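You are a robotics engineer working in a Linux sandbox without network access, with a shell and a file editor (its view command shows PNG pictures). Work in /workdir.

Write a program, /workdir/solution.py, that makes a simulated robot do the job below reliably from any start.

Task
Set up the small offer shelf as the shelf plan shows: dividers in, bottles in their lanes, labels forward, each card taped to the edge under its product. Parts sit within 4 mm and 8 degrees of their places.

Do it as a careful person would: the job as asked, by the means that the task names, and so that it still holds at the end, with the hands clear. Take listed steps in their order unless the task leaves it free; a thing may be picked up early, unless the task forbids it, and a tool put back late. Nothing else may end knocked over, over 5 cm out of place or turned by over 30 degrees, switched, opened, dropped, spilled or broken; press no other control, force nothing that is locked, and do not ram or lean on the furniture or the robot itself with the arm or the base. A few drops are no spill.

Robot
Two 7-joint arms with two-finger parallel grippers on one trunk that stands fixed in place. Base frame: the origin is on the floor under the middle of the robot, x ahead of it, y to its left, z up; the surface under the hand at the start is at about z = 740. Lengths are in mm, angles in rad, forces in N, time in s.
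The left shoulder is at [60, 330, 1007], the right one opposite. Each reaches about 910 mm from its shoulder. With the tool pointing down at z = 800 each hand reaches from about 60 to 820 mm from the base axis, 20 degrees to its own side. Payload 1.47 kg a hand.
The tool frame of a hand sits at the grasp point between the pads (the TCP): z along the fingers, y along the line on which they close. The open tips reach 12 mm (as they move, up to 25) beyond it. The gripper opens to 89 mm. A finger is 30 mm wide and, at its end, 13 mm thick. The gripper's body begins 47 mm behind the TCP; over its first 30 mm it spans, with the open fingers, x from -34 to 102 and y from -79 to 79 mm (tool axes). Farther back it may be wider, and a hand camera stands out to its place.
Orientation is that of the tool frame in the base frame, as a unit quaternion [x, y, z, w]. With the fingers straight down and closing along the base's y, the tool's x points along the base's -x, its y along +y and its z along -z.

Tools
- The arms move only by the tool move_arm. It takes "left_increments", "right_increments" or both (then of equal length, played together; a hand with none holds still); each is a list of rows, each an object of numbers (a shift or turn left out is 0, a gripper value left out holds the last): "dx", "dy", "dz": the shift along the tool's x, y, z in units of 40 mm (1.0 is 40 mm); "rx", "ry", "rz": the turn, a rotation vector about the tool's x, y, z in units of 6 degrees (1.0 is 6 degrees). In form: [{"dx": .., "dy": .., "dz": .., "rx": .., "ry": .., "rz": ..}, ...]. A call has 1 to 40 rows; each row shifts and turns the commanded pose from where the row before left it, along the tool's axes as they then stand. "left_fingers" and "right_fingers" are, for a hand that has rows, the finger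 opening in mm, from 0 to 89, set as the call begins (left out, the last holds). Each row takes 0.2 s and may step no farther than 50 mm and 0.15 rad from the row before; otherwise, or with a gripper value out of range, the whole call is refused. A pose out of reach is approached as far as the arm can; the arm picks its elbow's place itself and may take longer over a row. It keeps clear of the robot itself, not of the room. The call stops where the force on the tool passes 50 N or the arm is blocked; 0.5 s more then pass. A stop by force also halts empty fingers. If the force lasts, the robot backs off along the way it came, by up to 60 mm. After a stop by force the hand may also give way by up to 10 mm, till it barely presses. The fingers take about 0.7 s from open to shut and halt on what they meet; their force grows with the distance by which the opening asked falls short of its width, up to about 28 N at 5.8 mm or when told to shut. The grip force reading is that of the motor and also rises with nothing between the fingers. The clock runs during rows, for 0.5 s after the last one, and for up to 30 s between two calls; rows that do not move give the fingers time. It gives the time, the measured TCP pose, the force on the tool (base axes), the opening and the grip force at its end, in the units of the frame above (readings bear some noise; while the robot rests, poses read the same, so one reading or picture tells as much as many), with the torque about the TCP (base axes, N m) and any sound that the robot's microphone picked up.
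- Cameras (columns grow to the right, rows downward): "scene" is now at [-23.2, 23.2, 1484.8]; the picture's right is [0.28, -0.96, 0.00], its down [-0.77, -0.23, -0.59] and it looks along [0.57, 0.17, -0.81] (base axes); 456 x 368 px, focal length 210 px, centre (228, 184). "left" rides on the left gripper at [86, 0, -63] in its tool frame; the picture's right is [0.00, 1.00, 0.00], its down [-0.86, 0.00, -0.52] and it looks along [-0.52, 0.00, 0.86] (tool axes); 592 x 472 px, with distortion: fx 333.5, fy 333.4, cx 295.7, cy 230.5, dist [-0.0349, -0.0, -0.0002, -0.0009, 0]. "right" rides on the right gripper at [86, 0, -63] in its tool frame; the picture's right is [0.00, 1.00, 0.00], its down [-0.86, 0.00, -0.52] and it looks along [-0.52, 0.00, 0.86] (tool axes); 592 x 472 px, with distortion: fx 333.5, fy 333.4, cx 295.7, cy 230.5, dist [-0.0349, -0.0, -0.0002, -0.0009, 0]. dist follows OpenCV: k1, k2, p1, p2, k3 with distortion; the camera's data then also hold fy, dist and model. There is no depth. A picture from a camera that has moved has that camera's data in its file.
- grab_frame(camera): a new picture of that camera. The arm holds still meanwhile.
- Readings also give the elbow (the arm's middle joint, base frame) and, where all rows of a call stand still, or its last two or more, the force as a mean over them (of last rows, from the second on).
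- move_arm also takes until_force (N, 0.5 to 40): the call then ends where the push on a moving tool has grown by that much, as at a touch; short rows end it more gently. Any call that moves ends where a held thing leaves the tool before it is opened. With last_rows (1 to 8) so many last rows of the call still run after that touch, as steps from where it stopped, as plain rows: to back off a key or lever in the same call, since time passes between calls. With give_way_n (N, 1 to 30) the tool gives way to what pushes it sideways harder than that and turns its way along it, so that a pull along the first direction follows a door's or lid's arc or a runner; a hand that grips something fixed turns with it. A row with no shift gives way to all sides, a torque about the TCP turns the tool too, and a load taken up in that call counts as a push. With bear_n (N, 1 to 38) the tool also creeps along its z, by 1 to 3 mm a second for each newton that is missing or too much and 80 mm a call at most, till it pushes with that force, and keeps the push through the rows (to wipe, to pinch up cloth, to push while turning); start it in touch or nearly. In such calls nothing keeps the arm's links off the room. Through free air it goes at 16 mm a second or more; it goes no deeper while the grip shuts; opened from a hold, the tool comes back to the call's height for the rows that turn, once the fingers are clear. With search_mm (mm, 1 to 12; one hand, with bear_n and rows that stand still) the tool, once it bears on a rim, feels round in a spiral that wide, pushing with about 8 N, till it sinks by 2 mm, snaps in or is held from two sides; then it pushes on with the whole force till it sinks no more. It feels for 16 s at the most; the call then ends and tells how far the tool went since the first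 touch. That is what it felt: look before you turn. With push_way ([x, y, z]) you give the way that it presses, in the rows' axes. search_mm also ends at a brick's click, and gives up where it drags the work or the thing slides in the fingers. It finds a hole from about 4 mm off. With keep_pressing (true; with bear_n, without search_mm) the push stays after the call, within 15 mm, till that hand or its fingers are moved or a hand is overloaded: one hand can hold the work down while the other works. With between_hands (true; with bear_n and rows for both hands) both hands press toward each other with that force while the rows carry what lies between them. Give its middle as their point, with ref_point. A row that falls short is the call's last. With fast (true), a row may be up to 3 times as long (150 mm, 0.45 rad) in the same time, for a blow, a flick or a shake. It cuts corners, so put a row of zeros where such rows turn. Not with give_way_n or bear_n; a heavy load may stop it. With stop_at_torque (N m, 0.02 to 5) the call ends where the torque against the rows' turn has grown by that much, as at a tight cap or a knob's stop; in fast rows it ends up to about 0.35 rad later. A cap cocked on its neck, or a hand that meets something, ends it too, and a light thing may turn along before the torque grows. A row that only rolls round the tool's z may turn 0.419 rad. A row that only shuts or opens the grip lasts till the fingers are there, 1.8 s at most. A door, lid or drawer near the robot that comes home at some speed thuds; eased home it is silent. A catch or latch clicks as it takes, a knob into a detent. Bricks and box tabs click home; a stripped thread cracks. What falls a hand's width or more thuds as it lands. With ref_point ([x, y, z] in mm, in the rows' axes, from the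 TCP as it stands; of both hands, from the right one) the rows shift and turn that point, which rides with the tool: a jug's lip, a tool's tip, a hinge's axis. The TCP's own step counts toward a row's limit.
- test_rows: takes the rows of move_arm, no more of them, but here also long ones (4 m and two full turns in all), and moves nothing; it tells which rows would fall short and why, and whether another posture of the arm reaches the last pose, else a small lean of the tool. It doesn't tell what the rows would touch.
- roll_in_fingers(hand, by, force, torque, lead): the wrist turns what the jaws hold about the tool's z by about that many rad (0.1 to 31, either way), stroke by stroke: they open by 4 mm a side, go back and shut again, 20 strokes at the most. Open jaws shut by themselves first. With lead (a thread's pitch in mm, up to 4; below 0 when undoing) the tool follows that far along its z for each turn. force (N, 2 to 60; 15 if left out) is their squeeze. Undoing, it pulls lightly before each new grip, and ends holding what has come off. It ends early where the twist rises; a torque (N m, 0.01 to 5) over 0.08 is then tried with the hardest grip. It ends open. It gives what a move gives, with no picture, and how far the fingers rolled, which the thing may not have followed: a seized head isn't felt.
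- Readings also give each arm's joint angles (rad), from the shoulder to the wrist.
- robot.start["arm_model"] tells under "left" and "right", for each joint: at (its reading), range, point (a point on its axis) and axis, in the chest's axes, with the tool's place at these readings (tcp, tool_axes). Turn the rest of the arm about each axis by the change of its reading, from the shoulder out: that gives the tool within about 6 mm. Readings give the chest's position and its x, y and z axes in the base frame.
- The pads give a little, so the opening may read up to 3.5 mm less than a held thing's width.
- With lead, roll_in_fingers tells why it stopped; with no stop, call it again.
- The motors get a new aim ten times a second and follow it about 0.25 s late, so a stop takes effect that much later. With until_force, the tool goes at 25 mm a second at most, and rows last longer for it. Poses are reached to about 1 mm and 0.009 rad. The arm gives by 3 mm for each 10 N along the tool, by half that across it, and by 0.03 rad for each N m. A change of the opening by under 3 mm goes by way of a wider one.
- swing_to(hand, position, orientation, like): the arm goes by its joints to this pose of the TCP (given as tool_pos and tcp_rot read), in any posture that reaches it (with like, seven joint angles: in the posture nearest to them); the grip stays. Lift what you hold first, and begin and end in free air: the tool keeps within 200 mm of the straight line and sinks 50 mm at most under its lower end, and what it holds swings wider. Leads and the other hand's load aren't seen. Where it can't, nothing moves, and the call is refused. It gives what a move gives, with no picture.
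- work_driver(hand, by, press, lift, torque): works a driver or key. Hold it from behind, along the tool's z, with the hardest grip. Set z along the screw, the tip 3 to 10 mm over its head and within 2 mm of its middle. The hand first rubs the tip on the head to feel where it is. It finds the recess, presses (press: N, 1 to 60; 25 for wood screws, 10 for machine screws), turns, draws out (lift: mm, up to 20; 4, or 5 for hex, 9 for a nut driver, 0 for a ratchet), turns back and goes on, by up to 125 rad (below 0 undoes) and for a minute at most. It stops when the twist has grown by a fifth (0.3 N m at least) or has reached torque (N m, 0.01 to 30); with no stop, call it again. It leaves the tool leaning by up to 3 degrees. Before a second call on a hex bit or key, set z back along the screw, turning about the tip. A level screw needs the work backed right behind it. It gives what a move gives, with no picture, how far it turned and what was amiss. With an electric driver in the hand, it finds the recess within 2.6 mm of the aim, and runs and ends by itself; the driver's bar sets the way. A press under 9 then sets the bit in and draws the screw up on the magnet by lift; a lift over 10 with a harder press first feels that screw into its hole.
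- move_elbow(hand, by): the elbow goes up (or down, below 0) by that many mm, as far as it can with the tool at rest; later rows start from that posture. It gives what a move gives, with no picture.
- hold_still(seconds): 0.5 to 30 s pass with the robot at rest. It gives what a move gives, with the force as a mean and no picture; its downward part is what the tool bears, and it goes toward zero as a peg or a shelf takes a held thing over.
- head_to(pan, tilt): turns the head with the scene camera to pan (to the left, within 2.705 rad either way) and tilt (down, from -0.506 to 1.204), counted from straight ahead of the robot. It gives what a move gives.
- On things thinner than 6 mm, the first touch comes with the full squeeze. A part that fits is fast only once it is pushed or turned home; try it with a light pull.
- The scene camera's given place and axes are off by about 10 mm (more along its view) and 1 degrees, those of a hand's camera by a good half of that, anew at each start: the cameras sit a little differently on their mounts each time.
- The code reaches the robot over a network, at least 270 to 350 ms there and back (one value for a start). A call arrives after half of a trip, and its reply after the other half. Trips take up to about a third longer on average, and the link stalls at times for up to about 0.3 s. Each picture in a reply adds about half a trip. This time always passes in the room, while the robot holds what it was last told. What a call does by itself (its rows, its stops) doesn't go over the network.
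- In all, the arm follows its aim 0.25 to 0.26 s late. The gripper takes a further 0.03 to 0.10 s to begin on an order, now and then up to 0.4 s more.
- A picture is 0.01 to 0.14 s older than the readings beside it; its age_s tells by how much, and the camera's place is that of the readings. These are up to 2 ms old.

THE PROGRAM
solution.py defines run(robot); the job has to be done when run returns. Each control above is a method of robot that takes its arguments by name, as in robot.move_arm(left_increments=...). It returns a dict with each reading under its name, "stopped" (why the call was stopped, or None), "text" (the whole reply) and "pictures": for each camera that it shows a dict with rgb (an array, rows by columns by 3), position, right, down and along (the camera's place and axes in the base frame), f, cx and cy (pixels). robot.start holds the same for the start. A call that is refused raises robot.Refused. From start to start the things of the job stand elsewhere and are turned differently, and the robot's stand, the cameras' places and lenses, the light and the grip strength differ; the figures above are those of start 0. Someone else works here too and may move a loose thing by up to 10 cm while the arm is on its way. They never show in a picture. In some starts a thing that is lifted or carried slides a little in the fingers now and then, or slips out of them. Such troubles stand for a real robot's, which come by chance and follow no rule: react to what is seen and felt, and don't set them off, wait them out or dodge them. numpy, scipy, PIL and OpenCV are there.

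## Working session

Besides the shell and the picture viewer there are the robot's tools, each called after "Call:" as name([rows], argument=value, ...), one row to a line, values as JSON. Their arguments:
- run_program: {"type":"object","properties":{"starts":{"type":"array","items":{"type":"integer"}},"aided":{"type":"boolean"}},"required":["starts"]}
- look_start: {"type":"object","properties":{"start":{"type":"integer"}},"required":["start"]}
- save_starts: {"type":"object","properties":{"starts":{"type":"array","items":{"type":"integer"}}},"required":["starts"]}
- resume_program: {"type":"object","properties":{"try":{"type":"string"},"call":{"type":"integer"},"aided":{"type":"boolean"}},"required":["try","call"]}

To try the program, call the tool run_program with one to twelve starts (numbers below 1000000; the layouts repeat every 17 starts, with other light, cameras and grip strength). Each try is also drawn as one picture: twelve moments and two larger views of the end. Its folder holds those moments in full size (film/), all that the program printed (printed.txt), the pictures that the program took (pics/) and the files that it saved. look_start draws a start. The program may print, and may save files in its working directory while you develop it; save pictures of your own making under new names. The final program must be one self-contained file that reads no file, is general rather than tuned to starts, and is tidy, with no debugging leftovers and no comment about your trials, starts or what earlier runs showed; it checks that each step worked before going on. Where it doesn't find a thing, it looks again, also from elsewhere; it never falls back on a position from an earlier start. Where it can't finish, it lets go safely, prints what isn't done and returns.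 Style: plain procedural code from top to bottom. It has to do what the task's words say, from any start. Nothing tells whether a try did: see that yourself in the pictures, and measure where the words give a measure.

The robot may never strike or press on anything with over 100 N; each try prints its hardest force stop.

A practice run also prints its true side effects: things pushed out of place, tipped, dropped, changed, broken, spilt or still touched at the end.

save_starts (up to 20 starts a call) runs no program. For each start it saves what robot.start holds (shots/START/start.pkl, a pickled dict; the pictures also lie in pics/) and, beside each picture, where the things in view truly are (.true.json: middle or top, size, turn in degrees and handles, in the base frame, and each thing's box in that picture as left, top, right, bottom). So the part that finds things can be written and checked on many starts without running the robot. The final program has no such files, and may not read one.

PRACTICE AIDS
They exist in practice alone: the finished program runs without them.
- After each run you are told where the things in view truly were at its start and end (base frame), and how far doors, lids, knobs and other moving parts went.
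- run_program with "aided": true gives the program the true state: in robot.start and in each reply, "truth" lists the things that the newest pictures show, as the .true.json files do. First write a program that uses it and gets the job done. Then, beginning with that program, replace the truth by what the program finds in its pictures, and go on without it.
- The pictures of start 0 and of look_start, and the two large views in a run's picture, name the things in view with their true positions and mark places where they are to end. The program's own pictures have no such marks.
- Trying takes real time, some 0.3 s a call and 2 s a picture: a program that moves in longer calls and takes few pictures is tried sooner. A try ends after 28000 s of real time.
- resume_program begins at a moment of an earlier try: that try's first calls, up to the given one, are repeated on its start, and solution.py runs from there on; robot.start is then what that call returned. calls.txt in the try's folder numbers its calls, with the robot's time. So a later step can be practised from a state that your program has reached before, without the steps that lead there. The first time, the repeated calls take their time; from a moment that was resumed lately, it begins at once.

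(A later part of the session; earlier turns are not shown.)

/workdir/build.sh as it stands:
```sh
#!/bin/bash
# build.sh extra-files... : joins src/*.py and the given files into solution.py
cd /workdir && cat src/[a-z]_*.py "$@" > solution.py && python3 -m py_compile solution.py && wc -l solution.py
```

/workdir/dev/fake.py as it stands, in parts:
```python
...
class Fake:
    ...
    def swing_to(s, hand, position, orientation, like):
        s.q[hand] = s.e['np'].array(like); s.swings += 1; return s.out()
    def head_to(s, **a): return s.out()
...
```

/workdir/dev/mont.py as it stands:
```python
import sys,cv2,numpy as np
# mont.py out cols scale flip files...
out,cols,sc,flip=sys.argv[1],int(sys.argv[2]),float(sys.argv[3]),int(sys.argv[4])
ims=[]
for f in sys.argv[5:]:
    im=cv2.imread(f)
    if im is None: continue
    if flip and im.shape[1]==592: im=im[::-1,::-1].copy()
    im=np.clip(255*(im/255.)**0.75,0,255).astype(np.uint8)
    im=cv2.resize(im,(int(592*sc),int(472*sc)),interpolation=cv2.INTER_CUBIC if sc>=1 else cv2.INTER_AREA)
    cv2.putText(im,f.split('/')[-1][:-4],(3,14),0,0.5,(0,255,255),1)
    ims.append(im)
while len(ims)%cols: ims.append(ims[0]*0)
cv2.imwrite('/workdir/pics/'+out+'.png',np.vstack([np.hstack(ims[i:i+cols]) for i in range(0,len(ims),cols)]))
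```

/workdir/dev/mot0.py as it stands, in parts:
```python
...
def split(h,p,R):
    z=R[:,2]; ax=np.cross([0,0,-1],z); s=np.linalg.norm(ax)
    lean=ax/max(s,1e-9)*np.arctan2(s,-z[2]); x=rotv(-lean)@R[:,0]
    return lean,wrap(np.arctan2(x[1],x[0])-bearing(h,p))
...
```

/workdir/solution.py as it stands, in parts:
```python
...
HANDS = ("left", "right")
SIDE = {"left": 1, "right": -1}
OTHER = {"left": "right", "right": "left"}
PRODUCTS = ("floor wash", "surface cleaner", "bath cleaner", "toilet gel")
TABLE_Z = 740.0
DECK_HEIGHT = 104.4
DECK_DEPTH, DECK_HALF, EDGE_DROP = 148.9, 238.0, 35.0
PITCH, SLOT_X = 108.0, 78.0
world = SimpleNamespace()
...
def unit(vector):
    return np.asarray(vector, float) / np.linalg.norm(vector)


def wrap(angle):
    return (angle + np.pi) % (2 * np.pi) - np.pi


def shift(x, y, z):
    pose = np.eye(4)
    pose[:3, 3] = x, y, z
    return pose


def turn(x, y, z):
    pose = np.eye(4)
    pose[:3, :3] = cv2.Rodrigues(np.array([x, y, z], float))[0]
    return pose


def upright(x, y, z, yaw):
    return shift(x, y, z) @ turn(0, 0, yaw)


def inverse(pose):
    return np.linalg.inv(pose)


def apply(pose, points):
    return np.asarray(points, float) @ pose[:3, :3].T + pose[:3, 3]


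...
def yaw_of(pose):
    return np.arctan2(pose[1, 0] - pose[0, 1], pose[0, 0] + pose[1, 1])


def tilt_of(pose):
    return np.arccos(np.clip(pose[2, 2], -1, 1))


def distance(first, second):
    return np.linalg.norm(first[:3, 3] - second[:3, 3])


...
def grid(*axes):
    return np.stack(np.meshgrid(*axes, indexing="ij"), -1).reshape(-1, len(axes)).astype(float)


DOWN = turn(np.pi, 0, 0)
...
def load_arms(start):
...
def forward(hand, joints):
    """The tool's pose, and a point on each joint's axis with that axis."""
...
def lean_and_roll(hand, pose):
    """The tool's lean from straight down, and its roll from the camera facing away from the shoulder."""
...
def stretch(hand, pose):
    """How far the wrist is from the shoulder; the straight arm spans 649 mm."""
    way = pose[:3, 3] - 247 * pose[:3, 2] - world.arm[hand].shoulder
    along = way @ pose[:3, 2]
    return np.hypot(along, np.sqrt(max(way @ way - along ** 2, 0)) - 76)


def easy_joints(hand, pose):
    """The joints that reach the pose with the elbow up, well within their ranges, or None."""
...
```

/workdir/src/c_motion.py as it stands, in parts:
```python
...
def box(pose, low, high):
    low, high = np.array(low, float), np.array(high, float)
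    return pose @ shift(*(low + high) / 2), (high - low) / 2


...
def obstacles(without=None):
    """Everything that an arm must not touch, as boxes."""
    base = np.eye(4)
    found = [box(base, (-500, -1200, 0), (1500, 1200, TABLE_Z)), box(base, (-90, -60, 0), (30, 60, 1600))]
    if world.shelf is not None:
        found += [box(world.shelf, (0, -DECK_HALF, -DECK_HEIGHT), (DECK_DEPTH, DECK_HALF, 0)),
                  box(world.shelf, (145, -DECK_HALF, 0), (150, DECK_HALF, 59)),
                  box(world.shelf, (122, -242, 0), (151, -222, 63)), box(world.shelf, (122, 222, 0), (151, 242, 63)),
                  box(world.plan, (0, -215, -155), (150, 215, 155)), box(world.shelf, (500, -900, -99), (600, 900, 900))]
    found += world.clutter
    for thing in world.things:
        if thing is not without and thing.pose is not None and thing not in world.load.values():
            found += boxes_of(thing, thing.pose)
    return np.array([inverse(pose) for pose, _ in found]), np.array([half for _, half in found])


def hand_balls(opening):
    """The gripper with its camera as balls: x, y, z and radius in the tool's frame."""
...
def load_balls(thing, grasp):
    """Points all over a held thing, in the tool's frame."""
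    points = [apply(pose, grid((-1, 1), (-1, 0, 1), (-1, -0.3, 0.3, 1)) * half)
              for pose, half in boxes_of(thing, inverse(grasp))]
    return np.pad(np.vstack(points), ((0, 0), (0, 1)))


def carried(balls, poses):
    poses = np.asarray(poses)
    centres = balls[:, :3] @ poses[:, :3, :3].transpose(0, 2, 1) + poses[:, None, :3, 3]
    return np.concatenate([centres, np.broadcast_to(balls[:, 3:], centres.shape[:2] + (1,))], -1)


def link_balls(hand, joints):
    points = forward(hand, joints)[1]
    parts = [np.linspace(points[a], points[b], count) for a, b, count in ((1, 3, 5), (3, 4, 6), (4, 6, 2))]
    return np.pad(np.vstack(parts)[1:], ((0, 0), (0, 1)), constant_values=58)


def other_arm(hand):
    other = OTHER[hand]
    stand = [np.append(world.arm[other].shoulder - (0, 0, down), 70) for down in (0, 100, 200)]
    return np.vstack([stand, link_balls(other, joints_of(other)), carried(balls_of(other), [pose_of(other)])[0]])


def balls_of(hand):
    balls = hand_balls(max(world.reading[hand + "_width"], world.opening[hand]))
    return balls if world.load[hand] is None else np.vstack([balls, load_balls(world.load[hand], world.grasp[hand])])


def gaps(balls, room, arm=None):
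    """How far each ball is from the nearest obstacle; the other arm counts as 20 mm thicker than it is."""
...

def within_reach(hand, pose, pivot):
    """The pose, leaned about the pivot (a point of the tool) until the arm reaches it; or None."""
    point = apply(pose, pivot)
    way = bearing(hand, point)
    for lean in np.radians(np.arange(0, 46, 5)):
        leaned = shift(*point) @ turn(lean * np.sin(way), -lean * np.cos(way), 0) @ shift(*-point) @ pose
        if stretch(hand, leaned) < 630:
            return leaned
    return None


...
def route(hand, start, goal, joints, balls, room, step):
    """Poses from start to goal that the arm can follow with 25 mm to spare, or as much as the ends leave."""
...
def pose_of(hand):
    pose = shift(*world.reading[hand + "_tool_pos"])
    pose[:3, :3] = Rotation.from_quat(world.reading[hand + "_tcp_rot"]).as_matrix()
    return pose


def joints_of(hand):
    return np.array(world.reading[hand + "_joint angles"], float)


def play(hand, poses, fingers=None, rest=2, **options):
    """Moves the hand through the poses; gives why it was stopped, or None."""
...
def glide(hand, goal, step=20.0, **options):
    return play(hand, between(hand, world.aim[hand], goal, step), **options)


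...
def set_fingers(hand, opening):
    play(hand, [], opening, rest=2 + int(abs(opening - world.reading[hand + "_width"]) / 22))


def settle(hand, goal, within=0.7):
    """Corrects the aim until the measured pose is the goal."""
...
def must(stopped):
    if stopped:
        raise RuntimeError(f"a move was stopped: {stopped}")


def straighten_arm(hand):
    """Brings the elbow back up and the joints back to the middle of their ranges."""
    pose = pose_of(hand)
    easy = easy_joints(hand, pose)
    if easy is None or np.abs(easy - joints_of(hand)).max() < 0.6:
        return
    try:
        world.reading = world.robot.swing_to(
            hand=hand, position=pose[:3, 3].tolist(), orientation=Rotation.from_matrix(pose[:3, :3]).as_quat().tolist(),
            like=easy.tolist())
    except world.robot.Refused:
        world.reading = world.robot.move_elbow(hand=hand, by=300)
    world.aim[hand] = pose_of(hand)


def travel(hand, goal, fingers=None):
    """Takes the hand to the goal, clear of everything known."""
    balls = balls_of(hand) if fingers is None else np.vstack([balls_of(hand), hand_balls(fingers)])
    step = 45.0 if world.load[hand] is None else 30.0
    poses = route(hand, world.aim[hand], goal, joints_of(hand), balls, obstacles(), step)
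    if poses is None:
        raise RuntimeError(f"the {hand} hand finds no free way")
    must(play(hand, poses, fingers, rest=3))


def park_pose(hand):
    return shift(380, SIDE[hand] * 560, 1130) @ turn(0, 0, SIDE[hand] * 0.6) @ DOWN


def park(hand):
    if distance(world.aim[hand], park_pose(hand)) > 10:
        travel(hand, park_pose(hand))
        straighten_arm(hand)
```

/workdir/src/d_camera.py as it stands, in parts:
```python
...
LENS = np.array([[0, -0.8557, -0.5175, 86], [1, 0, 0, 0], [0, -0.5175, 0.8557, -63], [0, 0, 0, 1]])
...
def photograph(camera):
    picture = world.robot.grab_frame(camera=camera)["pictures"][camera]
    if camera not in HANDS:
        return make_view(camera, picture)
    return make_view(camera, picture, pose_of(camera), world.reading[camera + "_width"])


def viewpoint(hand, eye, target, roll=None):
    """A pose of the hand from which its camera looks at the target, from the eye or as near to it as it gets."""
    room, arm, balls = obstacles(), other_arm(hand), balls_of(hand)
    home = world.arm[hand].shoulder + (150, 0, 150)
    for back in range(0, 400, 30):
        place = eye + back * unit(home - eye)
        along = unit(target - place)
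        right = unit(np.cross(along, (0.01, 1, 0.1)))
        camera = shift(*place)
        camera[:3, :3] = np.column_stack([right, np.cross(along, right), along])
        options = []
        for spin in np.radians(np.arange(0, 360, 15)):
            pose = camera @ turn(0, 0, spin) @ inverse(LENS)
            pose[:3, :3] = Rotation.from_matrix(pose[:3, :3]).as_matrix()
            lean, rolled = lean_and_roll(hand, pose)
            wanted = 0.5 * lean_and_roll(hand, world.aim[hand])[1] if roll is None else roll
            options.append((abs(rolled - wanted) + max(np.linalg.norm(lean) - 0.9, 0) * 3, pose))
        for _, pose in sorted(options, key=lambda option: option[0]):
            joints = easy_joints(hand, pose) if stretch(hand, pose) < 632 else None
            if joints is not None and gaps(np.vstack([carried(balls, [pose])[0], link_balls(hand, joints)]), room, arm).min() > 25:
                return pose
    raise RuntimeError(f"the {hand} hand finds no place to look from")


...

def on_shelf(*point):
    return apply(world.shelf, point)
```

```bash
cd /workdir && ls runs/013_start2/pics | grep png | tr '\n' ' '; python3 dev/mont.py a 4 0.8 0 $(ls runs/013_start2/pics/*.png | tail -12); cut -c1-170 runs/013_start2/moves.txt | head -30
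```

```text
000_left.png 000_right.png 000_scene.png 007_scene.png 010_left.png 013_left.png 016_left.png 018_left.png 021_left.png 023_left.png 029_right.png 031_right.png 035_right.png 039_right.png 043_right.png 046_right.png 1 move_arm t=7.2 l 32 [ 380.2  560.2 1129.1] w 88.8 F [0.0, 0.5, 0.7] q [-0.4, -0.3, -0.2, 1.8, -0.1, 1.6, 0.0]  
2 move_arm t=14.5 r 32 [ 380.  -560.8 1129.9] w 88.7 F [-0.4, -0.4, -0.1] q [0.2, -0.3, -0.6, 1.8, -0.2, 1.6, 0.2]  
3 swing_to t=16.4 r 0 [ 380.5 -560.8 1130.3] w 88.7 F [0.6, 0.1, -0.1] q [-0.6, -0.3, -0.0, 1.8, -0.0, 1.6, -0.0]  
6 move_arm t=23.4 l 19 [ 581.1  -85.8 1083.4] w 88.8 F [0.7, -0.7, -0.1] q [0.2, 0.2, 0.5, 1.7, -0.3, 0.6, 0.4]  
8 move_arm t=28.6 l 19 [547.5 -67.  977.4] w 88.8 F [-0.3, 0.6, 0.5] q [0.7, 0.5, 0.2, 1.5, -0.7, 1.2, 2.0]  
10 move_arm t=37.0 l 35 [599.4  -2.7 977. ] w 88.8 F [0.7, 0.0, 0.1] q [-0.3, 0.8, 1.1, 1.4, -0.1, 1.2, -1.6]  
12 move_arm t=40.7 l 12 [ 482.6  -70.6 1054.6] w 88.8 F [0.2, 0.3, 0.0] q [-1.0, 0.2, 1.8, 2.1, -0.3, 0.5, -1.7]  
14 move_arm t=45.3 l 16 [ 397.8  207.1 1075.1] w 88.8 F [0.0, 0.4, 0.5] q [-2.2, 1.1, 2.5, 2.6, -0.4, 0.8, -0.5]  
16 move_arm t=48.9 l 11 [ 665.4  191.4 1083. ] w 88.8 F [-0.8, 0.0, -0.3] q [-1.7, -0.2, 1.9, 1.9, 0.6, 0.6, -0.8]  
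18 move_arm t=53.9 l 18 [ 379.9  559.9 1130.6] w 88.8 F [-0.1, 0.0, 0.5] q [-1.5, -0.4, 0.7, 1.8, 0.2, 1.6, -0.2]  
19 swing_to t=55.9 l 0 [ 379.6  559.6 1130.7] w 88.8 F [0.0, 0.4, -0.6] q [-0.7, -0.3, 0.0, 1.8, 0.0, 1.6, -0.0]  
20 move_arm t=59.7 r 15 [ 532.3 -244.6 1081.8] w 88.7 F [0.2, -0.4, -0.6] q [-0.2, -0.4, 0.3, 2.4, 0.4, 0.6, -0.3]  
22 move_arm t=64.8 r 19 [ 577.2 -322.4  972.3] w 88.7 F [0.8, -0.7, -1.0] q [-0.1, 0.2, -0.1, 1.9, 0.7, 1.2, -2.1]  
24 move_arm t=73.0 r 34 [ 567.8 -241.9  978.7] w 88.7 F [0.6, -0.9, -0.3] q [0.3, 0.1, 0.0, 2.0, -0.6, 1.1, 2.0]  
26 move_arm t=83.6 r 40 [ 291.9 -227.8 1179.1] w 88.7 F [-0.6, 0.1, 0.3] q [1.2, -1.3, -0.3, 2.4, -0.4, 1.4, -2.0]  
27 move_arm t=85.8 r 7 [ 292.2 -331.1 1142.7] w 88.7 F [0.6, -0.3, -0.7] q [1.1, -1.6, -0.4, 2.4, -0.6, 1.6, -2.3]  
29 move_arm t=97.1 r 40 [ 269.8 -176.  1208.9] w 88.7 F [-0.1, 0.0, 0.1] q [-0.3, -1.3, 0.6, 2.2, 0.2, 1.4, 1.1]  
30 move_arm t=99.5 r 8 [ 272.7 -177.9  987.2] w 88.7 F [-0.3, 0.0, -0.5] q [0.0, -1.6, 1.0, 2.8, 0.5, 1.2, 1.2]  
32 move_arm t=103.2 r 12 [ 524.1 -473.7 1024.1] w 88.7 F [-0.4, 0.0, -0.3] q [-1.3, -0.5, 1.0, 2.3, 0.1, 0.7, 0.8]  
34 move_arm t=106.9 r 12 [ 380.6 -559.7 1129.9] w 88.7 F [-1.1, -0.1, 0.0] q [-1.1, -0.3, 0.4, 1.8, 0.1, 1.6, -0.1]  
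35 move_arm t=113.1 l 17 [590.5   2.5 966.7] w 0.0 F [-0.1, -0.1, -0.4] q [0.2, 0.6, 0.6, 1.3, -0.3, 1.3, 0.7]  
36 move_arm t=115.3 l 7 [590.9   5.1 877.5] w 0.0 F [0.3, 0.3, 0.8] q [0.1, 0.7, 0.6, 1.5, -0.4, 1.1, 0.8]  
37 move_arm t=118.6 l 17 [591.4   4.4 869.3] w 0.0 F [-0.2, 0.5, 1.3] q [0.1, 0.7, 0.5, 1.5, -0.4, 1.1, 0.8] stopped in row 13 (left hand): the force on the tool changed 
38 move_arm t=121.2 l 9 [590.8   5.6 990.4] w 0.0 F [0.1, 0.6, 0.8] q [0.2, 0.6, 0.6, 1.2, -0.3, 1.4, 0.7]  
39 move_arm t=125.5 l 17 [ 382.   562.9 1130.4] w 0.0 F [0.1, -0.4, -0.3] q [-0.6, -0.3, -0.0, 1.8, -0.0, 1.6, -0.0]  
40 move_arm t=128.5 r 11 [ 591.1 -319.1  966.7] w 0.1 F [0.1, 0.8, -0.3] q [-0.7, 0.3, 0.8, 1.8, -0.2, 1.2, 0.2]  
41 move_arm t=130.7 r 7 [ 591.3 -321.2  875.1] w 0.1 F [-0.1, 0.0, 0.4] q [-0.7, 0.4, 0.7, 1.9, -0.3, 0.9, 0.2]  
42 move_arm t=133.1 r 17 [ 591.5 -321.   869.4] w 0.1 F [0.0, 0.6, 0.1] q [-0.6, 0.4, 0.7, 1.9, -0.3, 0.9, 0.3] stopped in row 8 (right hand): the force on the tool chang
43 move_arm t=135.7 r 9 [ 592.4 -321.   989.6] w 0.1 F [0.5, -0.1, -0.3] q [-0.7, 0.3, 0.8, 1.7, -0.2, 1.2, 0.2]  
44 move_arm t=138.8 r 11 [ 380.6 -560.3 1129.3] w 0.1 F [0.3, 0.0, -0.1] q [-1.1, -0.3, 0.4, 1.8, 0.1, 1.6, -0.1]  
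```

View /workdir/pics/a.png

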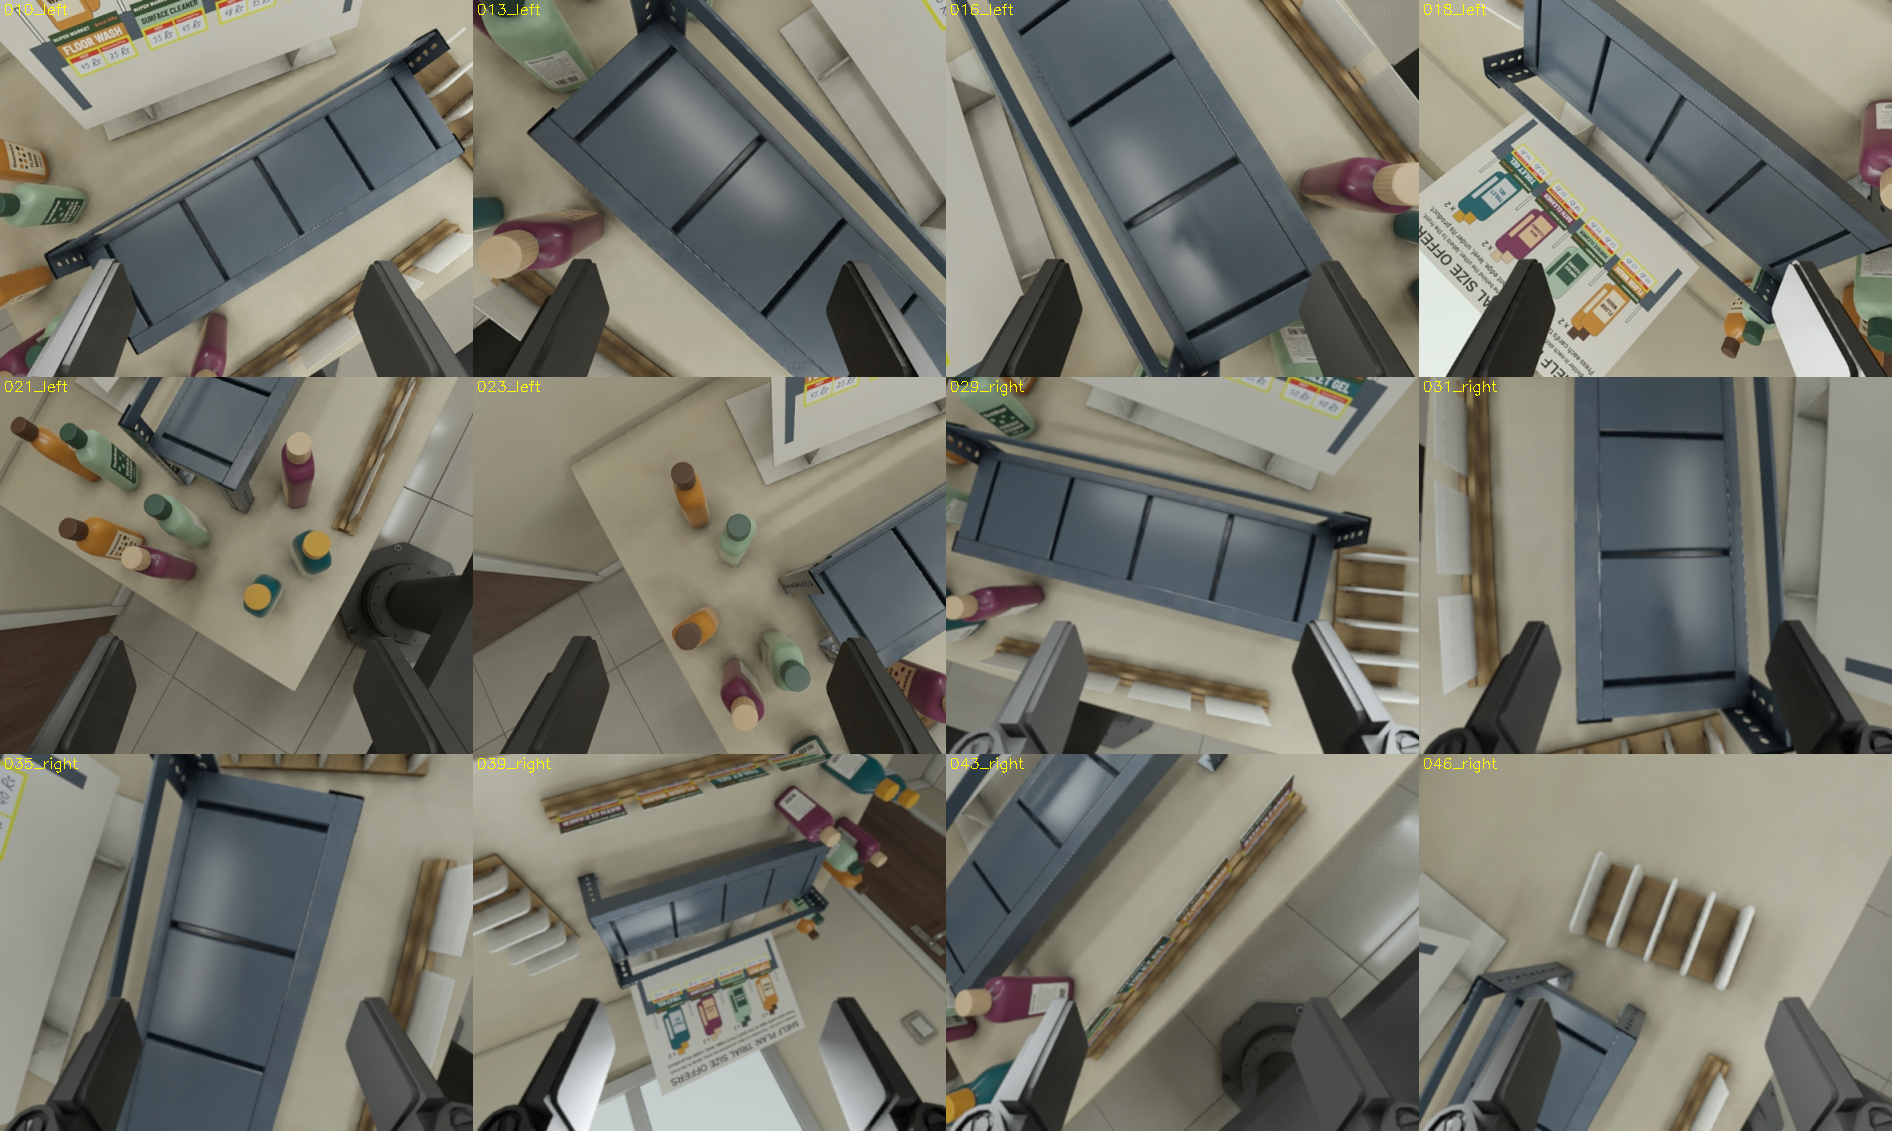

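```bash
cd /workdir/src && python3 - <<'E'
import re
s=open('c_motion.py').read()
a=s.index('def straighten_arm'); b=s.index('def travel')
s=s[:a]+'''def straighten_arm(hand):
    """Brings the elbow back up and the joints back toward the middle of their ranges, where they have drifted."""
    pose, joints = pose_of(hand), joints_of(hand)
    easy = easy_joints(hand, pose)
    if easy is None or np.abs(easy - joints).max() < 0.55:
        return
    swept = carried(balls_of(hand), [forward(hand, q)[0] for q in np.linspace(joints, easy, 12)])
    if world.load[hand] is None and gaps(swept, obstacles(), other_arm(hand)).min() > 55:
        try:
            world.reading = world.robot.swing_to(
                hand=hand, position=pose[:3, 3].tolist(), like=easy.tolist(),
                orientation=Rotation.from_matrix(pose[:3, :3]).as_quat().tolist())
        except world.robot.Refused:
            pass
    if forward(hand, easy)[1][3, 2] - forward(hand, joints_of(hand))[1][3, 2] > 20:
        world.reading = world.robot.move_elbow(hand=hand, by=300)
    world.aim[hand] = pose_of(hand)


'''+s[b:]
s=s.replace('''def within_reach(''','''def in_sight(eye, points, room):
    """Which of the points no obstacle hides from the eye."""
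    start = (room[0][:, :3, :3] @ eye + room[0][:, :3, 3])[:, None]
    way = (points - eye) @ room[0][:, :3, :3].transpose(0, 2, 1) + 1e-9
    near, far = (-room[1][:, None] - start) / way, (room[1][:, None] - start) / way
    enter, leave = np.minimum(near, far).max(2), np.maximum(near, far).min(2)
    return ~np.any((enter < leave) & (enter < 0.985) & (leave > 0), axis=0)


def within_reach(''')
s=s.replace('''def within_reach(hand, pose, pivot):
    """The pose, leaned about the pivot (a point of the tool) until the arm reaches it; or None."""''','''def within_reach(hand, pose, pivot, leans=range(0, 46, 5), limit=630):
    """The pose, leaned about the pivot (a point of the tool) until the arm reaches it; or None."""''')
s=s.replace("np.radians(np.arange(0, 46, 5))","np.radians(leans)").replace("stretch(hand, leaned) < 630","stretch(hand, leaned) < limit")
open('c_motion.py','w').write(s)
s=open('d_camera.py').read()
a=s.index('def viewpoint'); b=s.index('def on_shelf')
s=s[:a]+'''def viewpoints(hand, eyes, target, roll=None):
    """Free poses of the hand from which its camera looks at the target, at most one for each eye."""
    room, arm, balls = obstacles(), other_arm(hand), balls_of(hand)
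    wanted = 0.5 * lean_and_roll(hand, world.aim[hand])[1] if roll is None else roll
    for eye in eyes:
        along = unit(target - eye)
        right = unit(np.cross(along, (0.01, 1, 0.1)))
        camera = shift(*eye)
        camera[:3, :3] = np.column_stack([right, np.cross(along, right), along])
        options = []
        for spin in np.radians(np.arange(0, 360, 15)):
            pose = camera @ turn(0, 0, spin) @ inverse(LENS)
            lean, rolled = lean_and_roll(hand, pose)
            if stretch(hand, pose) < 632 and np.hypot(*(pose[:2, 3] - world.arm[hand].shoulder[:2])) > 220:
                options.append((abs(rolled - wanted) + max(np.linalg.norm(lean) - 0.9, 0) * 3, pose))
        for _, pose in sorted(options, key=lambda option: option[0]):
            joints = easy_joints(hand, pose)
            if joints is not None and gaps(np.vstack([carried(balls, [pose])[0], link_balls(hand, joints)]), room, arm).min() > 30:
                yield pose
                break


def look_from(hand, eyes, target, roll=None):
    """A view of the target from the first of the eyes that the hand's camera gets to."""
    for pose in itertools.islice(viewpoints(hand, eyes, target, roll), 4):
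        poses = way_to(hand, pose)
        if poses is not None:
            must(play(hand, poses, rest=3))
            view = photograph(hand)
            straighten_arm(hand)
            return view
    raise RuntimeError(f"the {hand} hand finds no place to look from")


def look(hand, eye, target, roll=None):
    """A view of the target from the eye, or from as near to it as the hand gets."""
    home = world.arm[hand].shoulder + (300, 0, 200)
    return look_from(hand, np.linspace(eye, home, 16), target, roll)


def look_at_face(hand, thing, pose, spots, sides, away=260.0):
    """A view of spots on a thing's face (side -1 is its front), as square and as little hidden as can be had."""
    room, target, options = obstacles(thing), apply(pose, np.mean(spots, 0)), []
    for azimuth, height in np.radians(grid(range(0, 360, 20), (25, 35, 45, 55, 65))):
        way = np.array([np.cos(azimuth) * np.cos(height), np.sin(azimuth) * np.cos(height), np.sin(height)])
        facing = max(side * way @ pose[:3, 0] for side in sides)
        eye = target + away * way
        if facing > 0.25:
            shown = in_sight(eye, apply(pose, spots), room).mean()
            options.append((min(facing, 0.65) * shown ** 2 - np.linalg.norm(eye - world.aim[hand][:3, 3]) / 3000, eye))
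    return look_from(hand, [eye for _, eye in sorted(options, key=lambda option: -option[0])], target)


'''+s[b:]
s=re.sub(r'LENS = .*','LENS = shift(86, 0, -63) @ turn(0, -0.5439, 0) @ turn(0, 0, np.pi / 2)',s)
open('d_camera.py','w').write(s)
s=open('c_motion.py').read()
a=s.index('def travel'); b=s.index('def park_pose')
s=s[:a]+'''def way_to(hand, goal, fingers=None):
    balls = balls_of(hand) if fingers is None else np.vstack([balls_of(hand), hand_balls(fingers)])
    step = 45.0 if world.load[hand] is None else 30.0
    return route(hand, world.aim[hand], goal, joints_of(hand), balls, obstacles(), step)


def travel(hand, goal, fingers=None):
    """Takes the hand to the goal, clear of everything known."""
    poses = way_to(hand, goal, fingers)
    if poses is None:
        raise RuntimeError(f"the {hand} hand finds no free way")
    must(play(hand, poses, fingers, rest=3))


'''+s[b:]
open('c_motion.py','w').write(s)
E
cat > h_plan.py <<'E'
# ---------------------------------------------------------------- choosing a hand and a grasp

OPEN_TO_TAKE = {"bottle": 50.0, "divider": 30.0, "card": 24.0}
OPEN_TO_LEAVE = {"bottle": 40.0, "divider": 20.0, "card": 12.0}
HELD_WIDTH = {"bottle": (23.0, 30.0), "divider": (2.5, 7.0), "card": (0.4, 2.0)}
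BACK_OFF = 55.0


def slot_place(index):
    return world.shelf @ shift(SLOT_X, PITCH * (2 - index), 43.0)


def bottle_place(lane, x):
    return world.shelf @ shift(x, PITCH * (1.5 - lane), 0)


def card_place(lane):
    return world.shelf @ shift(-0.8, PITCH * (1.5 - lane), 6.3)


def grasps(kind):
    """The tool's poses in a thing's frame, each with how awkward it is, the handiest first."""
    if kind == "card":
        return [(0.0, shift(0, 0, 19.5) @ turn(0, 0, side * np.pi / 2) @ DOWN) for side in (-1, 1)]
    if kind == "divider":
        options = [(abs(lean), shift(0, 0, -12) @ turn(0, 0, side * np.pi / 2) @ turn(0, lean, 0) @ shift(0, 0, 12) @ DOWN)
                   for side in (-1, 1) for lean in np.radians(range(-40, 41, 10))]
    else:
        options = [(abs(lean) + 0.3 * abs(np.sin(spin)),
                    shift(0, 0, 143 + 4 * abs(lean)) @ turn(0, 0, spin) @ turn(0, lean, 0) @ shift(0, 0, 13) @ DOWN)
                   for spin in np.radians(range(0, 360, 15)) for lean in np.radians((0, -10, -20, -30, -40, -48, 10, 20, 30))]
    return sorted(options, key=lambda option: option[0])


def entry(kind, place):
    """Where a carried thing waits before it goes straight into its place."""
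    if kind == "card":
        return place @ shift(-22, 0, 4)
    depth = apply(inverse(world.shelf), place[:3, 3])[0]
    if kind == "bottle" and 0 < depth < DECK_DEPTH and place[2, 3] > TABLE_Z + 50:
        return shift(*world.shelf[:3, 0] * (40 - depth)) @ shift(0, 0, 16) @ place
    return shift(0, 0, 28) @ place


def reach_for(hand, thing, place, grasp):
    """The tool's pose on a thing; a divider has play enough for a slight lean toward the shoulder."""
    pose = place @ grasp
    leaned = within_reach(hand, pose, (0, 0, 30), (0, 1, 2, 3, 4), 640) if thing.kind == "divider" else None
    return pose if leaned is None else leaned


def effort(hand, thing, place, grasp, room, taking):
    """How hard it is to take or leave a thing there with that grasp; infinite where it cannot be done."""
    pose = reach_for(hand, thing, place, grasp) if taking else place @ grasp
    moved = shift(0, 0, 25) @ pose if taking else entry(thing.kind, place) @ grasp
    poses = [pose, pose @ shift(0, 0, -35), moved]
    longest = max(stretch(hand, each) for each in poses)
    if longest > 644:
        return np.inf
    balls = hand_balls((OPEN_TO_TAKE if taking else OPEN_TO_LEAVE)[thing.kind])
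    gap = gaps(carried(balls[balls[:, 2] < 0] if thing.kind == "card" else balls, poses), room).min()
    joints = easy_joints(hand, pose) if gap > 3 else None
    if joints is None or gaps(link_balls(hand, joints), room).min() < 20:
        return np.inf
    return max(longest - 610, 0) / 50 + max(12 - gap, 0) / 15 + max(abs(joints[6]) - 2, 0) + 0.2 * abs(joints[4])


def grasps_at(thing, place, taking, among=None):
    """What each hand and grasp costs at the place, for those that work."""
    room, options = obstacles(thing), grasps(thing.kind)
    keys = itertools.product(HANDS, range(len(options))) if among is None else among
    costs = {(hand, i): effort(hand, thing, place, options[i][1], room, taking) + options[i][0] / 2 for hand, i in keys}
    return {key: cost for key, cost in costs.items() if cost < np.inf}


def stopovers(thing):
    """Free places where a thing can be set down to be taken anew."""
    if thing.kind == "divider":
        places = [slot_place(index) for index in (2, 1, 3, 0, 4)]
    elif thing.kind == "bottle":
        spots = [bottle_place(lane, 45) for lane in (1, 2, 0, 3)] + world.vacated
        places = [spot @ turn(0, 0, yaw) for spot in spots for yaw in np.radians(range(0, 360, 30))]
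    else:
        places = []
    room = obstacles(thing)
    for place in places:
        points = carried(load_balls(thing, np.eye(4)), [shift(0, 0, 25) @ place])
        if gaps(points, room).min() > 12:
            yield place


def plan_move(thing, goal):
    """The next legs toward the goal, best first, as (cost, hand, grasp, place): straight there or to a stopover."""
    options = grasps(thing.kind)
    taking, leaving = grasps_at(thing, thing.pose, True), grasps_at(thing, goal, False)
    legs = [(taking[key] + leaving[key], key, goal) for key in taking if key in leaving]
    if taking and leaving and min([leg[0] for leg in legs], default=9) > 2:
        first, second = (sorted(costs, key=costs.get)[:40] for costs in (taking, leaving))
        for place in stopovers(thing):
            down = grasps_at(thing, place, False, first)
            up = grasps_at(thing, place, True, second) if down else {}
            if up:
                key = min(down, key=lambda each: down[each] + taking[each])
                legs.append((1.5 + taking[key] + down[key] + min(up[each] + leaving[each] for each in up), key, place))
    return [(cost, hand, options[i][1], place) for cost, (hand, i), place in sorted(legs, key=lambda leg: leg[0])]


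def can_carry(hand, thing, grasp, place):
    """Whether there is a free way from taking the thing to its place's entry."""
    start = shift(0, 0, 25) @ reach_for(hand, thing, thing.pose, grasp)
    joints = easy_joints(hand, start)
    balls = np.vstack([hand_balls(HELD_WIDTH[thing.kind][1]), load_balls(thing, grasp)])
    goal = entry(thing.kind, place) @ grasp
    return joints is not None and route(hand, start, goal, joints, balls, obstacles(thing), 30.0) is not None


E
cat > i_handle.py <<'E'
# ---------------------------------------------------------------- taking and leaving things

def name_of(thing):
    return "divider" if thing.kind == "divider" else f"{thing.product} {thing.kind}"


def check_hold(hand):
    thing = world.load[hand]
    low, high = HELD_WIDTH[thing.kind]
    if not low <= world.reading[hand + "_width"] <= high:
        raise RuntimeError(f"the {name_of(thing)} is not between the fingers")


def backed_off(hand, pose):
    """The pose drawn back along the fingers, as far as the arm reaches."""
    poses = [pose @ shift(0, 0, -back) for back in (BACK_OFF, 45, 35)]
    return next((each for each in poses if stretch(hand, each) < 642), poses[-1])


def take(hand, thing, grasp):
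    """Grips the thing and lifts it clear of what it stands on or in."""
    opening = OPEN_TO_TAKE[thing.kind]
    travel(hand, backed_off(hand, reach_for(hand, thing, thing.pose, grasp)), opening)
    confirm(thing, photograph(hand))
    goal = reach_for(hand, thing, thing.pose, grasp)
    near = goal @ shift(0, 0, -12 if thing.kind == "card" else -32)
    must(glide(hand, near))
    settle(hand, near, 1.5)
    must(nudge(hand, goal[:3, 3] - near[:3, 3], 5.0, until_force=5))
    settle(hand, goal, 0.7 if thing.kind == "card" else 1.0)
    held = inverse(pose_of(hand)) @ thing.pose
    set_fingers(hand, 0)
    centred = inverse(grasp)
    centred[[0, 2], 3] = held[[0, 2], 3] if thing.kind != "bottle" else centred[[0, 2], 3] + (inverse(pose_of(hand)) @ goal)[[0, 2], 3]
    world.load[hand], world.grasp[hand] = thing, inverse(centred)
    check_hold(hand)
    if thing.kind == "bottle" and thing.pose[2, 3] < TABLE_Z + 10:
        world.vacated.append(thing.pose)
    must(nudge(hand, (0, 0, 25), 8.0))
    check_hold(hand)


def let_go(hand):
    thing = world.load[hand]
    thing.pose = pose_of(hand) @ inverse(world.grasp[hand])
    set_fingers(hand, OPEN_TO_LEAVE[thing.kind])
    world.load[hand] = None
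    must(glide(hand, backed_off(hand, world.aim[hand]), 12.0))


def bring(hand, place):
    """Carries the held thing to its place's entry and finds how it sits in the fingers now."""
    thing = world.load[hand]
    travel(hand, entry(thing.kind, place) @ world.grasp[hand])
    check_hold(hand)
    inspect_load(hand)


def stand_bottle(hand, place):
    above = shift(0, 0, 6) @ place @ world.grasp[hand]
    must(glide(hand, shift(0, 0, 10) @ above, rest=0))
    must(glide(hand, above))
    settle(hand, above, 0.9)
    if not nudge(hand, (0, 0, -13), 1.0, until_force=2.5):
        raise RuntimeError("the bottle finds nothing to stand on")
    check_hold(hand)


def insert_divider(hand, place):
    seated = place @ world.grasp[hand]
    for across, along in ((0, 0), (0, 1.5), (0, -1.5), (1.2, 0), (-1.2, 0), (0, 3), (0, -3)):
        above = shift(*place[:3, :3] @ (across, along, 15)) @ seated
        must(glide(hand, above, 8.0))
        settle(hand, above, 0.6)
        nudge(hand, (0, 0, -19), 1.5, until_force=5)
        check_hold(hand)
        if pose_of(hand)[2, 3] - seated[2, 3] < 4:
            return
    raise RuntimeError("the divider does not go into its slot")


def stick_card(hand, place):
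    before = place @ shift(-5, 0, 0) @ world.grasp[hand]
    must(glide(hand, before, 8.0))
    settle(hand, before, 0.6)
    if not nudge(hand, 11 * place[:3, 0], 1.0, until_force=5):
        raise RuntimeError("the card does not meet the shelf's edge")
    if (pose_of(hand)[:3, 3] - before[:3, 3]) @ place[:3, 0] < 2:
        nudge(hand, (0, 0, 3))
        raise RuntimeError("the card is held off the shelf's edge")


def press_card(hand, lane):
    """Presses the tape home with the fingertips, in the middle and toward both ends."""
    tip = card_place(lane) @ shift(0, 0, -24) @ turn(0, -0.6, 0) @ DOWN @ shift(-15, 0, -24.5)
    ready = shift(*-12 * world.shelf[:3, 0]) @ tip
    travel(hand, shift(*-20 * world.shelf[:3, 0]) @ shift(0, 0, 30) @ ready, 0)
    for opening in (0, 46):
        must(glide(hand, ready, fingers=opening, rest=4))
        if not nudge(hand, 22 * world.shelf[:3, 0], 1.5, until_force=12):
            raise RuntimeError("the fingertips do not meet the card")
        must(glide(hand, ready, 6.0, rest=0))
    must(glide(hand, ready @ shift(0, 0, -70)))


def move_thing(thing, goal):
    """Brings the thing to the goal, by way of a stopover where one grasp cannot do it."""
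    for _ in range(4):
        legs = plan_move(thing, goal)
        for _, hand, grasp, place in legs[:8]:
            park(OTHER[hand])
            if can_carry(hand, thing, grasp, place):
                break
        else:
            raise RuntimeError(f"no way is found to move the {name_of(thing)}")
        take(hand, thing, grasp)
        bring(hand, place)
        {"bottle": stand_bottle, "divider": insert_divider, "card": stick_card}[thing.kind](hand, place)
        let_go(hand)
        confirm(thing, photograph(hand))
        if place is goal:
            return hand
    raise RuntimeError(f"the {name_of(thing)} does not get to its place")


E
cat > /workdir/dev/aided_run.py <<'E'
def true_pose(t):
    yaw = np.radians(t["yaw"]); c = t["centre"]
    if "bottle" in t["name"]: return upright(c[0], c[1], (TABLE_Z if c[2] < 860 else world.shelf[2, 3]), yaw + np.pi / 2)
    if "divider" in t["name"]: return upright(c[0], c[1], c[2] + 27.7, yaw)
    return upright(c[0], c[1], c[2] + 32, yaw + np.pi / 2)

def true_things():
    out = []
    t = LOG["truth"]
    for t in (t["things"] if isinstance(t, dict) else t) or []:
        kind = t["name"].split()[-1]
        if kind in ("bottle", "divider", "card"):
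            out.append((kind, next((p for p in PRODUCTS if p in t["name"]), None), true_pose(t), t))
    return out

def note_all():
    for kind, product, pose, t in true_things():
        if not any(k.kind == kind and k.product == product and distance(k.pose, pose) < 20 for k in world.things):
            world.things.append(SimpleNamespace(kind=kind, product=product, pose=pose, done=False))

def match(thing, near):
    c = [(distance(near, p), p, t) for k, pr, p, t in true_things() if k == thing.kind and pr == thing.product
         and not any(o is not thing and o.kind == k and distance(o.pose, p) < 8 for o in world.things)]
    return min(c, key=lambda x: x[0]) if c else (None, None, None)

def say(*a):
    print("t=%.0f c%d v%d" % (world.reading["clock"], LOG["calls"], LOG["n"]), *a)

def confirm(thing, view):
    d, p, t = match(thing, thing.pose)
    if p is None:
        say("NOT SEEN", name_of(thing)); return
    e = inverse(thing.pose) @ p
    if d > 1.8 or abs(np.sin(yaw_of(e))) > 0.04 or t["tilt"] % 90 > 2: say("DIFF", name_of(thing), e[:3, 3], "%.0f" % np.degrees(yaw_of(e)), t["tilt"], t["centre"])
    if thing.kind == "divider" and np.cos(yaw_of(e)) < 0: p = p @ turn(0, 0, np.pi)
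    thing.pose = p
    if d > 8: raise RuntimeError("moved")

def inspect_load(hand):
    thing = world.load[hand]; near = pose_of(hand) @ inverse(world.grasp[hand])
    photograph(hand)
    if thing.kind == "card":
        look_at_face(OTHER[hand], thing, near, grid((0,), (-40, 40), (-10, -55)), (-1,), 300.0)
    d, p, t = match(thing, near)
    if p is None: say("LOAD NOT SEEN", name_of(thing)); return
    mid = {"bottle": 76.5, "divider": -27.5, "card": -32}[thing.kind]
    e = apply(inverse(near @ shift(0, 0, mid)), t["centre"])
    dy = wrap(2 * (yaw_of(p) - yaw_of(near))) / 2
    if np.linalg.norm(e) > 1.8 or abs(dy) > 0.04 or t["tilt"] % 90 > 1 and t["tilt"] % 90 < 89:
        say("SLID", name_of(thing), e, "%.0f" % np.degrees(dy), t["tilt"])
        world.grasp[hand] = inverse(near @ shift(*e)) @ pose_of(hand)

def begin(robot):
    world.robot, world.reading = robot, robot.start
    load_arms(robot.start)
    world.aim = {hand: pose_of(hand) for hand in HANDS}
    world.opening = {hand: world.reading[hand + "_width"] for hand in HANDS}
    world.load, world.grasp = dict.fromkeys(HANDS), dict.fromkeys(HANDS)
    world.mount = {camera: np.zeros(6) for camera in HANDS + ("scene",)}
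    world.shelf, world.things, world.vacated = None, [], []
    world.clutter = [box(np.eye(4), (180, -900, 0), (1200, 900, 910)), box(np.eye(4), (630, -500, 0), (1200, 500, 1100))]

def survey(robot):
    for hand in HANDS:
        park(hand)
    world.reading = robot.head_to(pan=0.0, tilt=0.92)
    world.shelf = spot_shelf(photograph("scene"), shift(520, 0, TABLE_Z + DECK_HEIGHT), (270, 24))
    world.plan = world.shelf @ shift(225, 0, -25) @ turn(0, 0.49, 0) @ shift(0, 0, 150)
    world.clutter = [box(np.eye(4), (180, -900, 0), (1200, 900, 900))]
    views = []
    for hand in HANDS:
        s = SIDE[hand]
        def see(*a):
            v = look(hand, *a); note_all(); return v
        views.append(see(on_shelf(50, s * 80, 340), on_shelf(70, s * 60, 0), 0))
        if hand == "left":
            world.shelf = spot_shelf(views[0], world.shelf, (75, 4))
        views.append(see(on_shelf(50, s * 130, 230), on_shelf(75, s * 110, 0), -s * 1.7))
        views.append(see(on_shelf(50, s * 130, 230), on_shelf(75, s * 110, 0), s * 1.7))
        views.append(see(on_shelf(-130, s * 70, 250), on_shelf(130, s * 40, 30)))
        if hand == "left":
            see(on_shelf(-120, 330, 330), on_shelf(-40, 330, -40))
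            see(on_shelf(170, 330, 340), on_shelf(220, 330, -40))
        else:
            see(on_shelf(-290, -20, 260), on_shelf(-150, 0, -60))
            see(on_shelf(20, -350, 280), on_shelf(40, -350, -60))
        park(hand)
    say("cal %.2f" % calibrate(views), world.shelf[:3, 3], len(world.things))
    world.plan = world.shelf @ shift(235, 0, -25) @ turn(0, 0.49, 0) @ shift(0, 0, 150)
    world.clutter = []

def nearest_hand(point):
    return min(HANDS, key=lambda h: np.linalg.norm(world.arm[h].shoulder - point) - 80 * (distance(world.aim[h], park_pose(h)) > 10))

def attempt(thing, goal, lane=None):
    for _ in range(3):
        try:
            world.focus = thing
            if thing.kind != "divider":
                hand = nearest_hand(thing.pose[:3, 3]); park(OTHER[hand])
                if thing.kind == "bottle":
                    v = look_at_face(hand, thing, thing.pose, grid((0,), (-15, 15), (25, 50, 75)), (-1, 1))
                else:
                    v = look_at_face(hand, thing, thing.pose, grid((0,), (-40, 0, 40), (-5, -25)), (-1,), 220.0)
                confirm(thing, v)
            hand = move_thing(thing, goal)
            if lane is not None:
                park(OTHER[hand]); press_card(hand, lane); confirm(thing, photograph(hand))
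            thing.done = True
            e = inverse(goal) @ thing.pose
            if distance(goal, thing.pose) > 2.2 or abs(np.sin(yaw_of(e))) > 0.05: say("placed", name_of(thing), e[:3, 3], "%.0f" % np.degrees(yaw_of(e)))
            return
        except RuntimeError as e:
            say("TROUBLE", name_of(thing), str(e)[:200])
            for hand in HANDS:
                if world.load[hand] is not None:
                    photograph(hand); say(match(thing, pose_of(hand))[2], pose_of(hand)[:3, 3], world.reading[hand + "_width"])
                    low, high = HELD_WIDTH[thing.kind]
                    if low <= world.reading[hand + "_width"] <= high: raise
                    world.load[hand] = None; nudge(hand, (0, 0, 40)); photograph(hand); photograph("scene")
                    say(match(thing, pose_of(hand))[2])
                    thing.done = True; return

def run(robot):
    begin(robot); survey(robot)
    of = lambda kind, product=None: [t for t in world.things if t.kind == kind and t.product == product and not t.done]
    for index in range(5):
        goal = slot_place(index)
        attempt(min(of("divider"), key=lambda t: min([l[0] for l in plan_move(t, goal)], default=99)), goal)
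    count = [0] * 4
    def priority(t):
        x, y, _ = apply(inverse(world.shelf), t.pose[:3, 3])
        return (not (x > 150 and y < 260), -PRODUCTS.index(t.product), x)
    for thing in sorted([t for t in world.things if t.kind == "bottle"], key=priority):
        lane = PRODUCTS.index(thing.product)
        attempt(thing, bottle_place(lane, (121, 77)[count[lane]])); count[lane] += 1
    for lane, product in enumerate(PRODUCTS):
        for thing in of("card", product):
            attempt(thing, card_place(lane), lane)
    for hand in HANDS:
        park(OTHER[hand])
        look(hand, on_shelf(-220, SIDE[hand] * 100, 170), on_shelf(30, SIDE[hand] * 100, 30))
        look(hand, on_shelf(40, SIDE[hand] * 108, 380), on_shelf(78, SIDE[hand] * 108, 30))
    park("right")
E
cd /workdir && ./build.sh dev/aided_run.py && cat > dev/t_plan.py <<'E'
import time,sys,json
exec(open('solution.py').read()); exec(open('dev/fake.py').read())
np.set_printoptions(precision=1,suppress=True,linewidth=150)
LOG=dict(calls=0,n=0,truth=None)
_s=spot_shelf
spot_shelf=lambda v,n,s: _s(v,n,s) if v.camera=='scene' else n
calibrate=lambda v:0
confirm=lambda *a:None
check_hold=lambda h:None
match=lambda *a:(None,None,None)
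_n=nudge
def nudge(hand,way,step=20.,**o):
    if o.get('until_force') and step<2:
        _n(hand,np.array(way)*(.8 if step==1.5 and way[2] else .46),step); return 'touch'
    return _n(hand,way,step,**o)
Fake.move_elbow=lambda s,hand,by:(s.q.__setitem__(hand,easy_joints(hand,s.T[hand])),s.out())[1]
_say=say
say=lambda *a:None if a[0].startswith(('LOAD','cal','placed')) else print('   ',*a)
_t=take
def take(h,t,g):
    N.append(h[0].upper()+t.kind[0]+'%d'%np.degrees(np.pi-tilt_of(g))); _t(h,t,g)
for n in map(int,sys.argv[1:]):
    f=Fake(n,globals()); t=time.time(); N=[]
    T={(x['name'],tuple(x['centre'])):x for c in ('scene','left','right') for x in json.load(open(f'shots/{n}/pics/000_{c}.true.json'))['things']}
    T=list(T.values()); c=[x for x in T if x['name'] in('surface cleaner card','floor wash card')]
    T.append(dict(c[0],name='toilet gel card',centre=np.mean([x['centre'] for x in c],0)))
    LOG['truth']=T
    try: run(f); e=''
    except RuntimeError as x: e=x
    print(n,'rows',f.rows,'calls',f.calls,'sw',f.swings,'pics',f.pics,round(time.time()-t,1),e,' '.join(N),flush=True)
E
(python3 dev/t_plan.py 0 1 2 3 4 5 6 7 8 > /tmp/o1 2>&1 &  python3 dev/t_plan.py 9 10 11 12 13 14 15 16 > /tmp/o2 2>&1; wait); cat /tmp/o1 /tmp/o2
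```

```text
1037 solution.py
Traceback (most recent call last):
  File "/workdir/dev/t_plan.py", line 28, in <module>
    try: run(f); e=''
         ~~~^^^
  File "<string>", line 1022, in run
  File "<string>", line 999, in attempt
  File "<string>", line 885, in move_thing
  File "<string>", line 822, in bring
  File "<string>", line 420, in travel
  File "<string>", line 415, in way_to
  File "<string>", line 216, in obstacles
ValueError: The truth value of an array with more than one element is ambiguous. Use a.any() or a.all()
Traceback (most recent call last):
  File "/workdir/dev/t_plan.py", line 28, in <module>
    try: run(f); e=''
         ~~~^^^
  File "<string>", line 1022, in run
  File "<string>", line 999, in attempt
  File "<string>", line 885, in move_thing
  File "<string>", line 822, in bring
  File "<string>", line 420, in travel
  File "<string>", line 415, in way_to
  File "<string>", line 216, in obstacles
ValueError: The truth value of an array with more than one element is ambiguous. Use a.any() or a.all()
```

```bash
cd /workdir && python3 - <<'E'
s=open('src/c_motion.py').read()
s=s.replace("if thing is not without and thing.pose is not None and thing not in world.load.values():","if thing.pose is not None and all(thing is not left_out for left_out in (without, *world.load.values())):")
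open('src/c_motion.py','w').write(s)
E
cat > dev/plan_all.sh <<'E'
cd /workdir; export OMP_NUM_THREADS=1 OPENBLAS_NUM_THREADS=1
(python3 dev/t_plan.py 0 1 2 3 4 5 6 7 8 > /tmp/o1 2>&1 &  python3 dev/t_plan.py 9 10 11 12 13 14 15 16 > /tmp/o2 2>&1; wait); cat /tmp/o1 /tmp/o2
E
./build.sh dev/aided_run.py && time bash dev/plan_all.sh
```

```text
1037 solution.py
Still running in the background as job /tmp/bash_jobs.1000/24b96ba129b6 (pid 2097).
```

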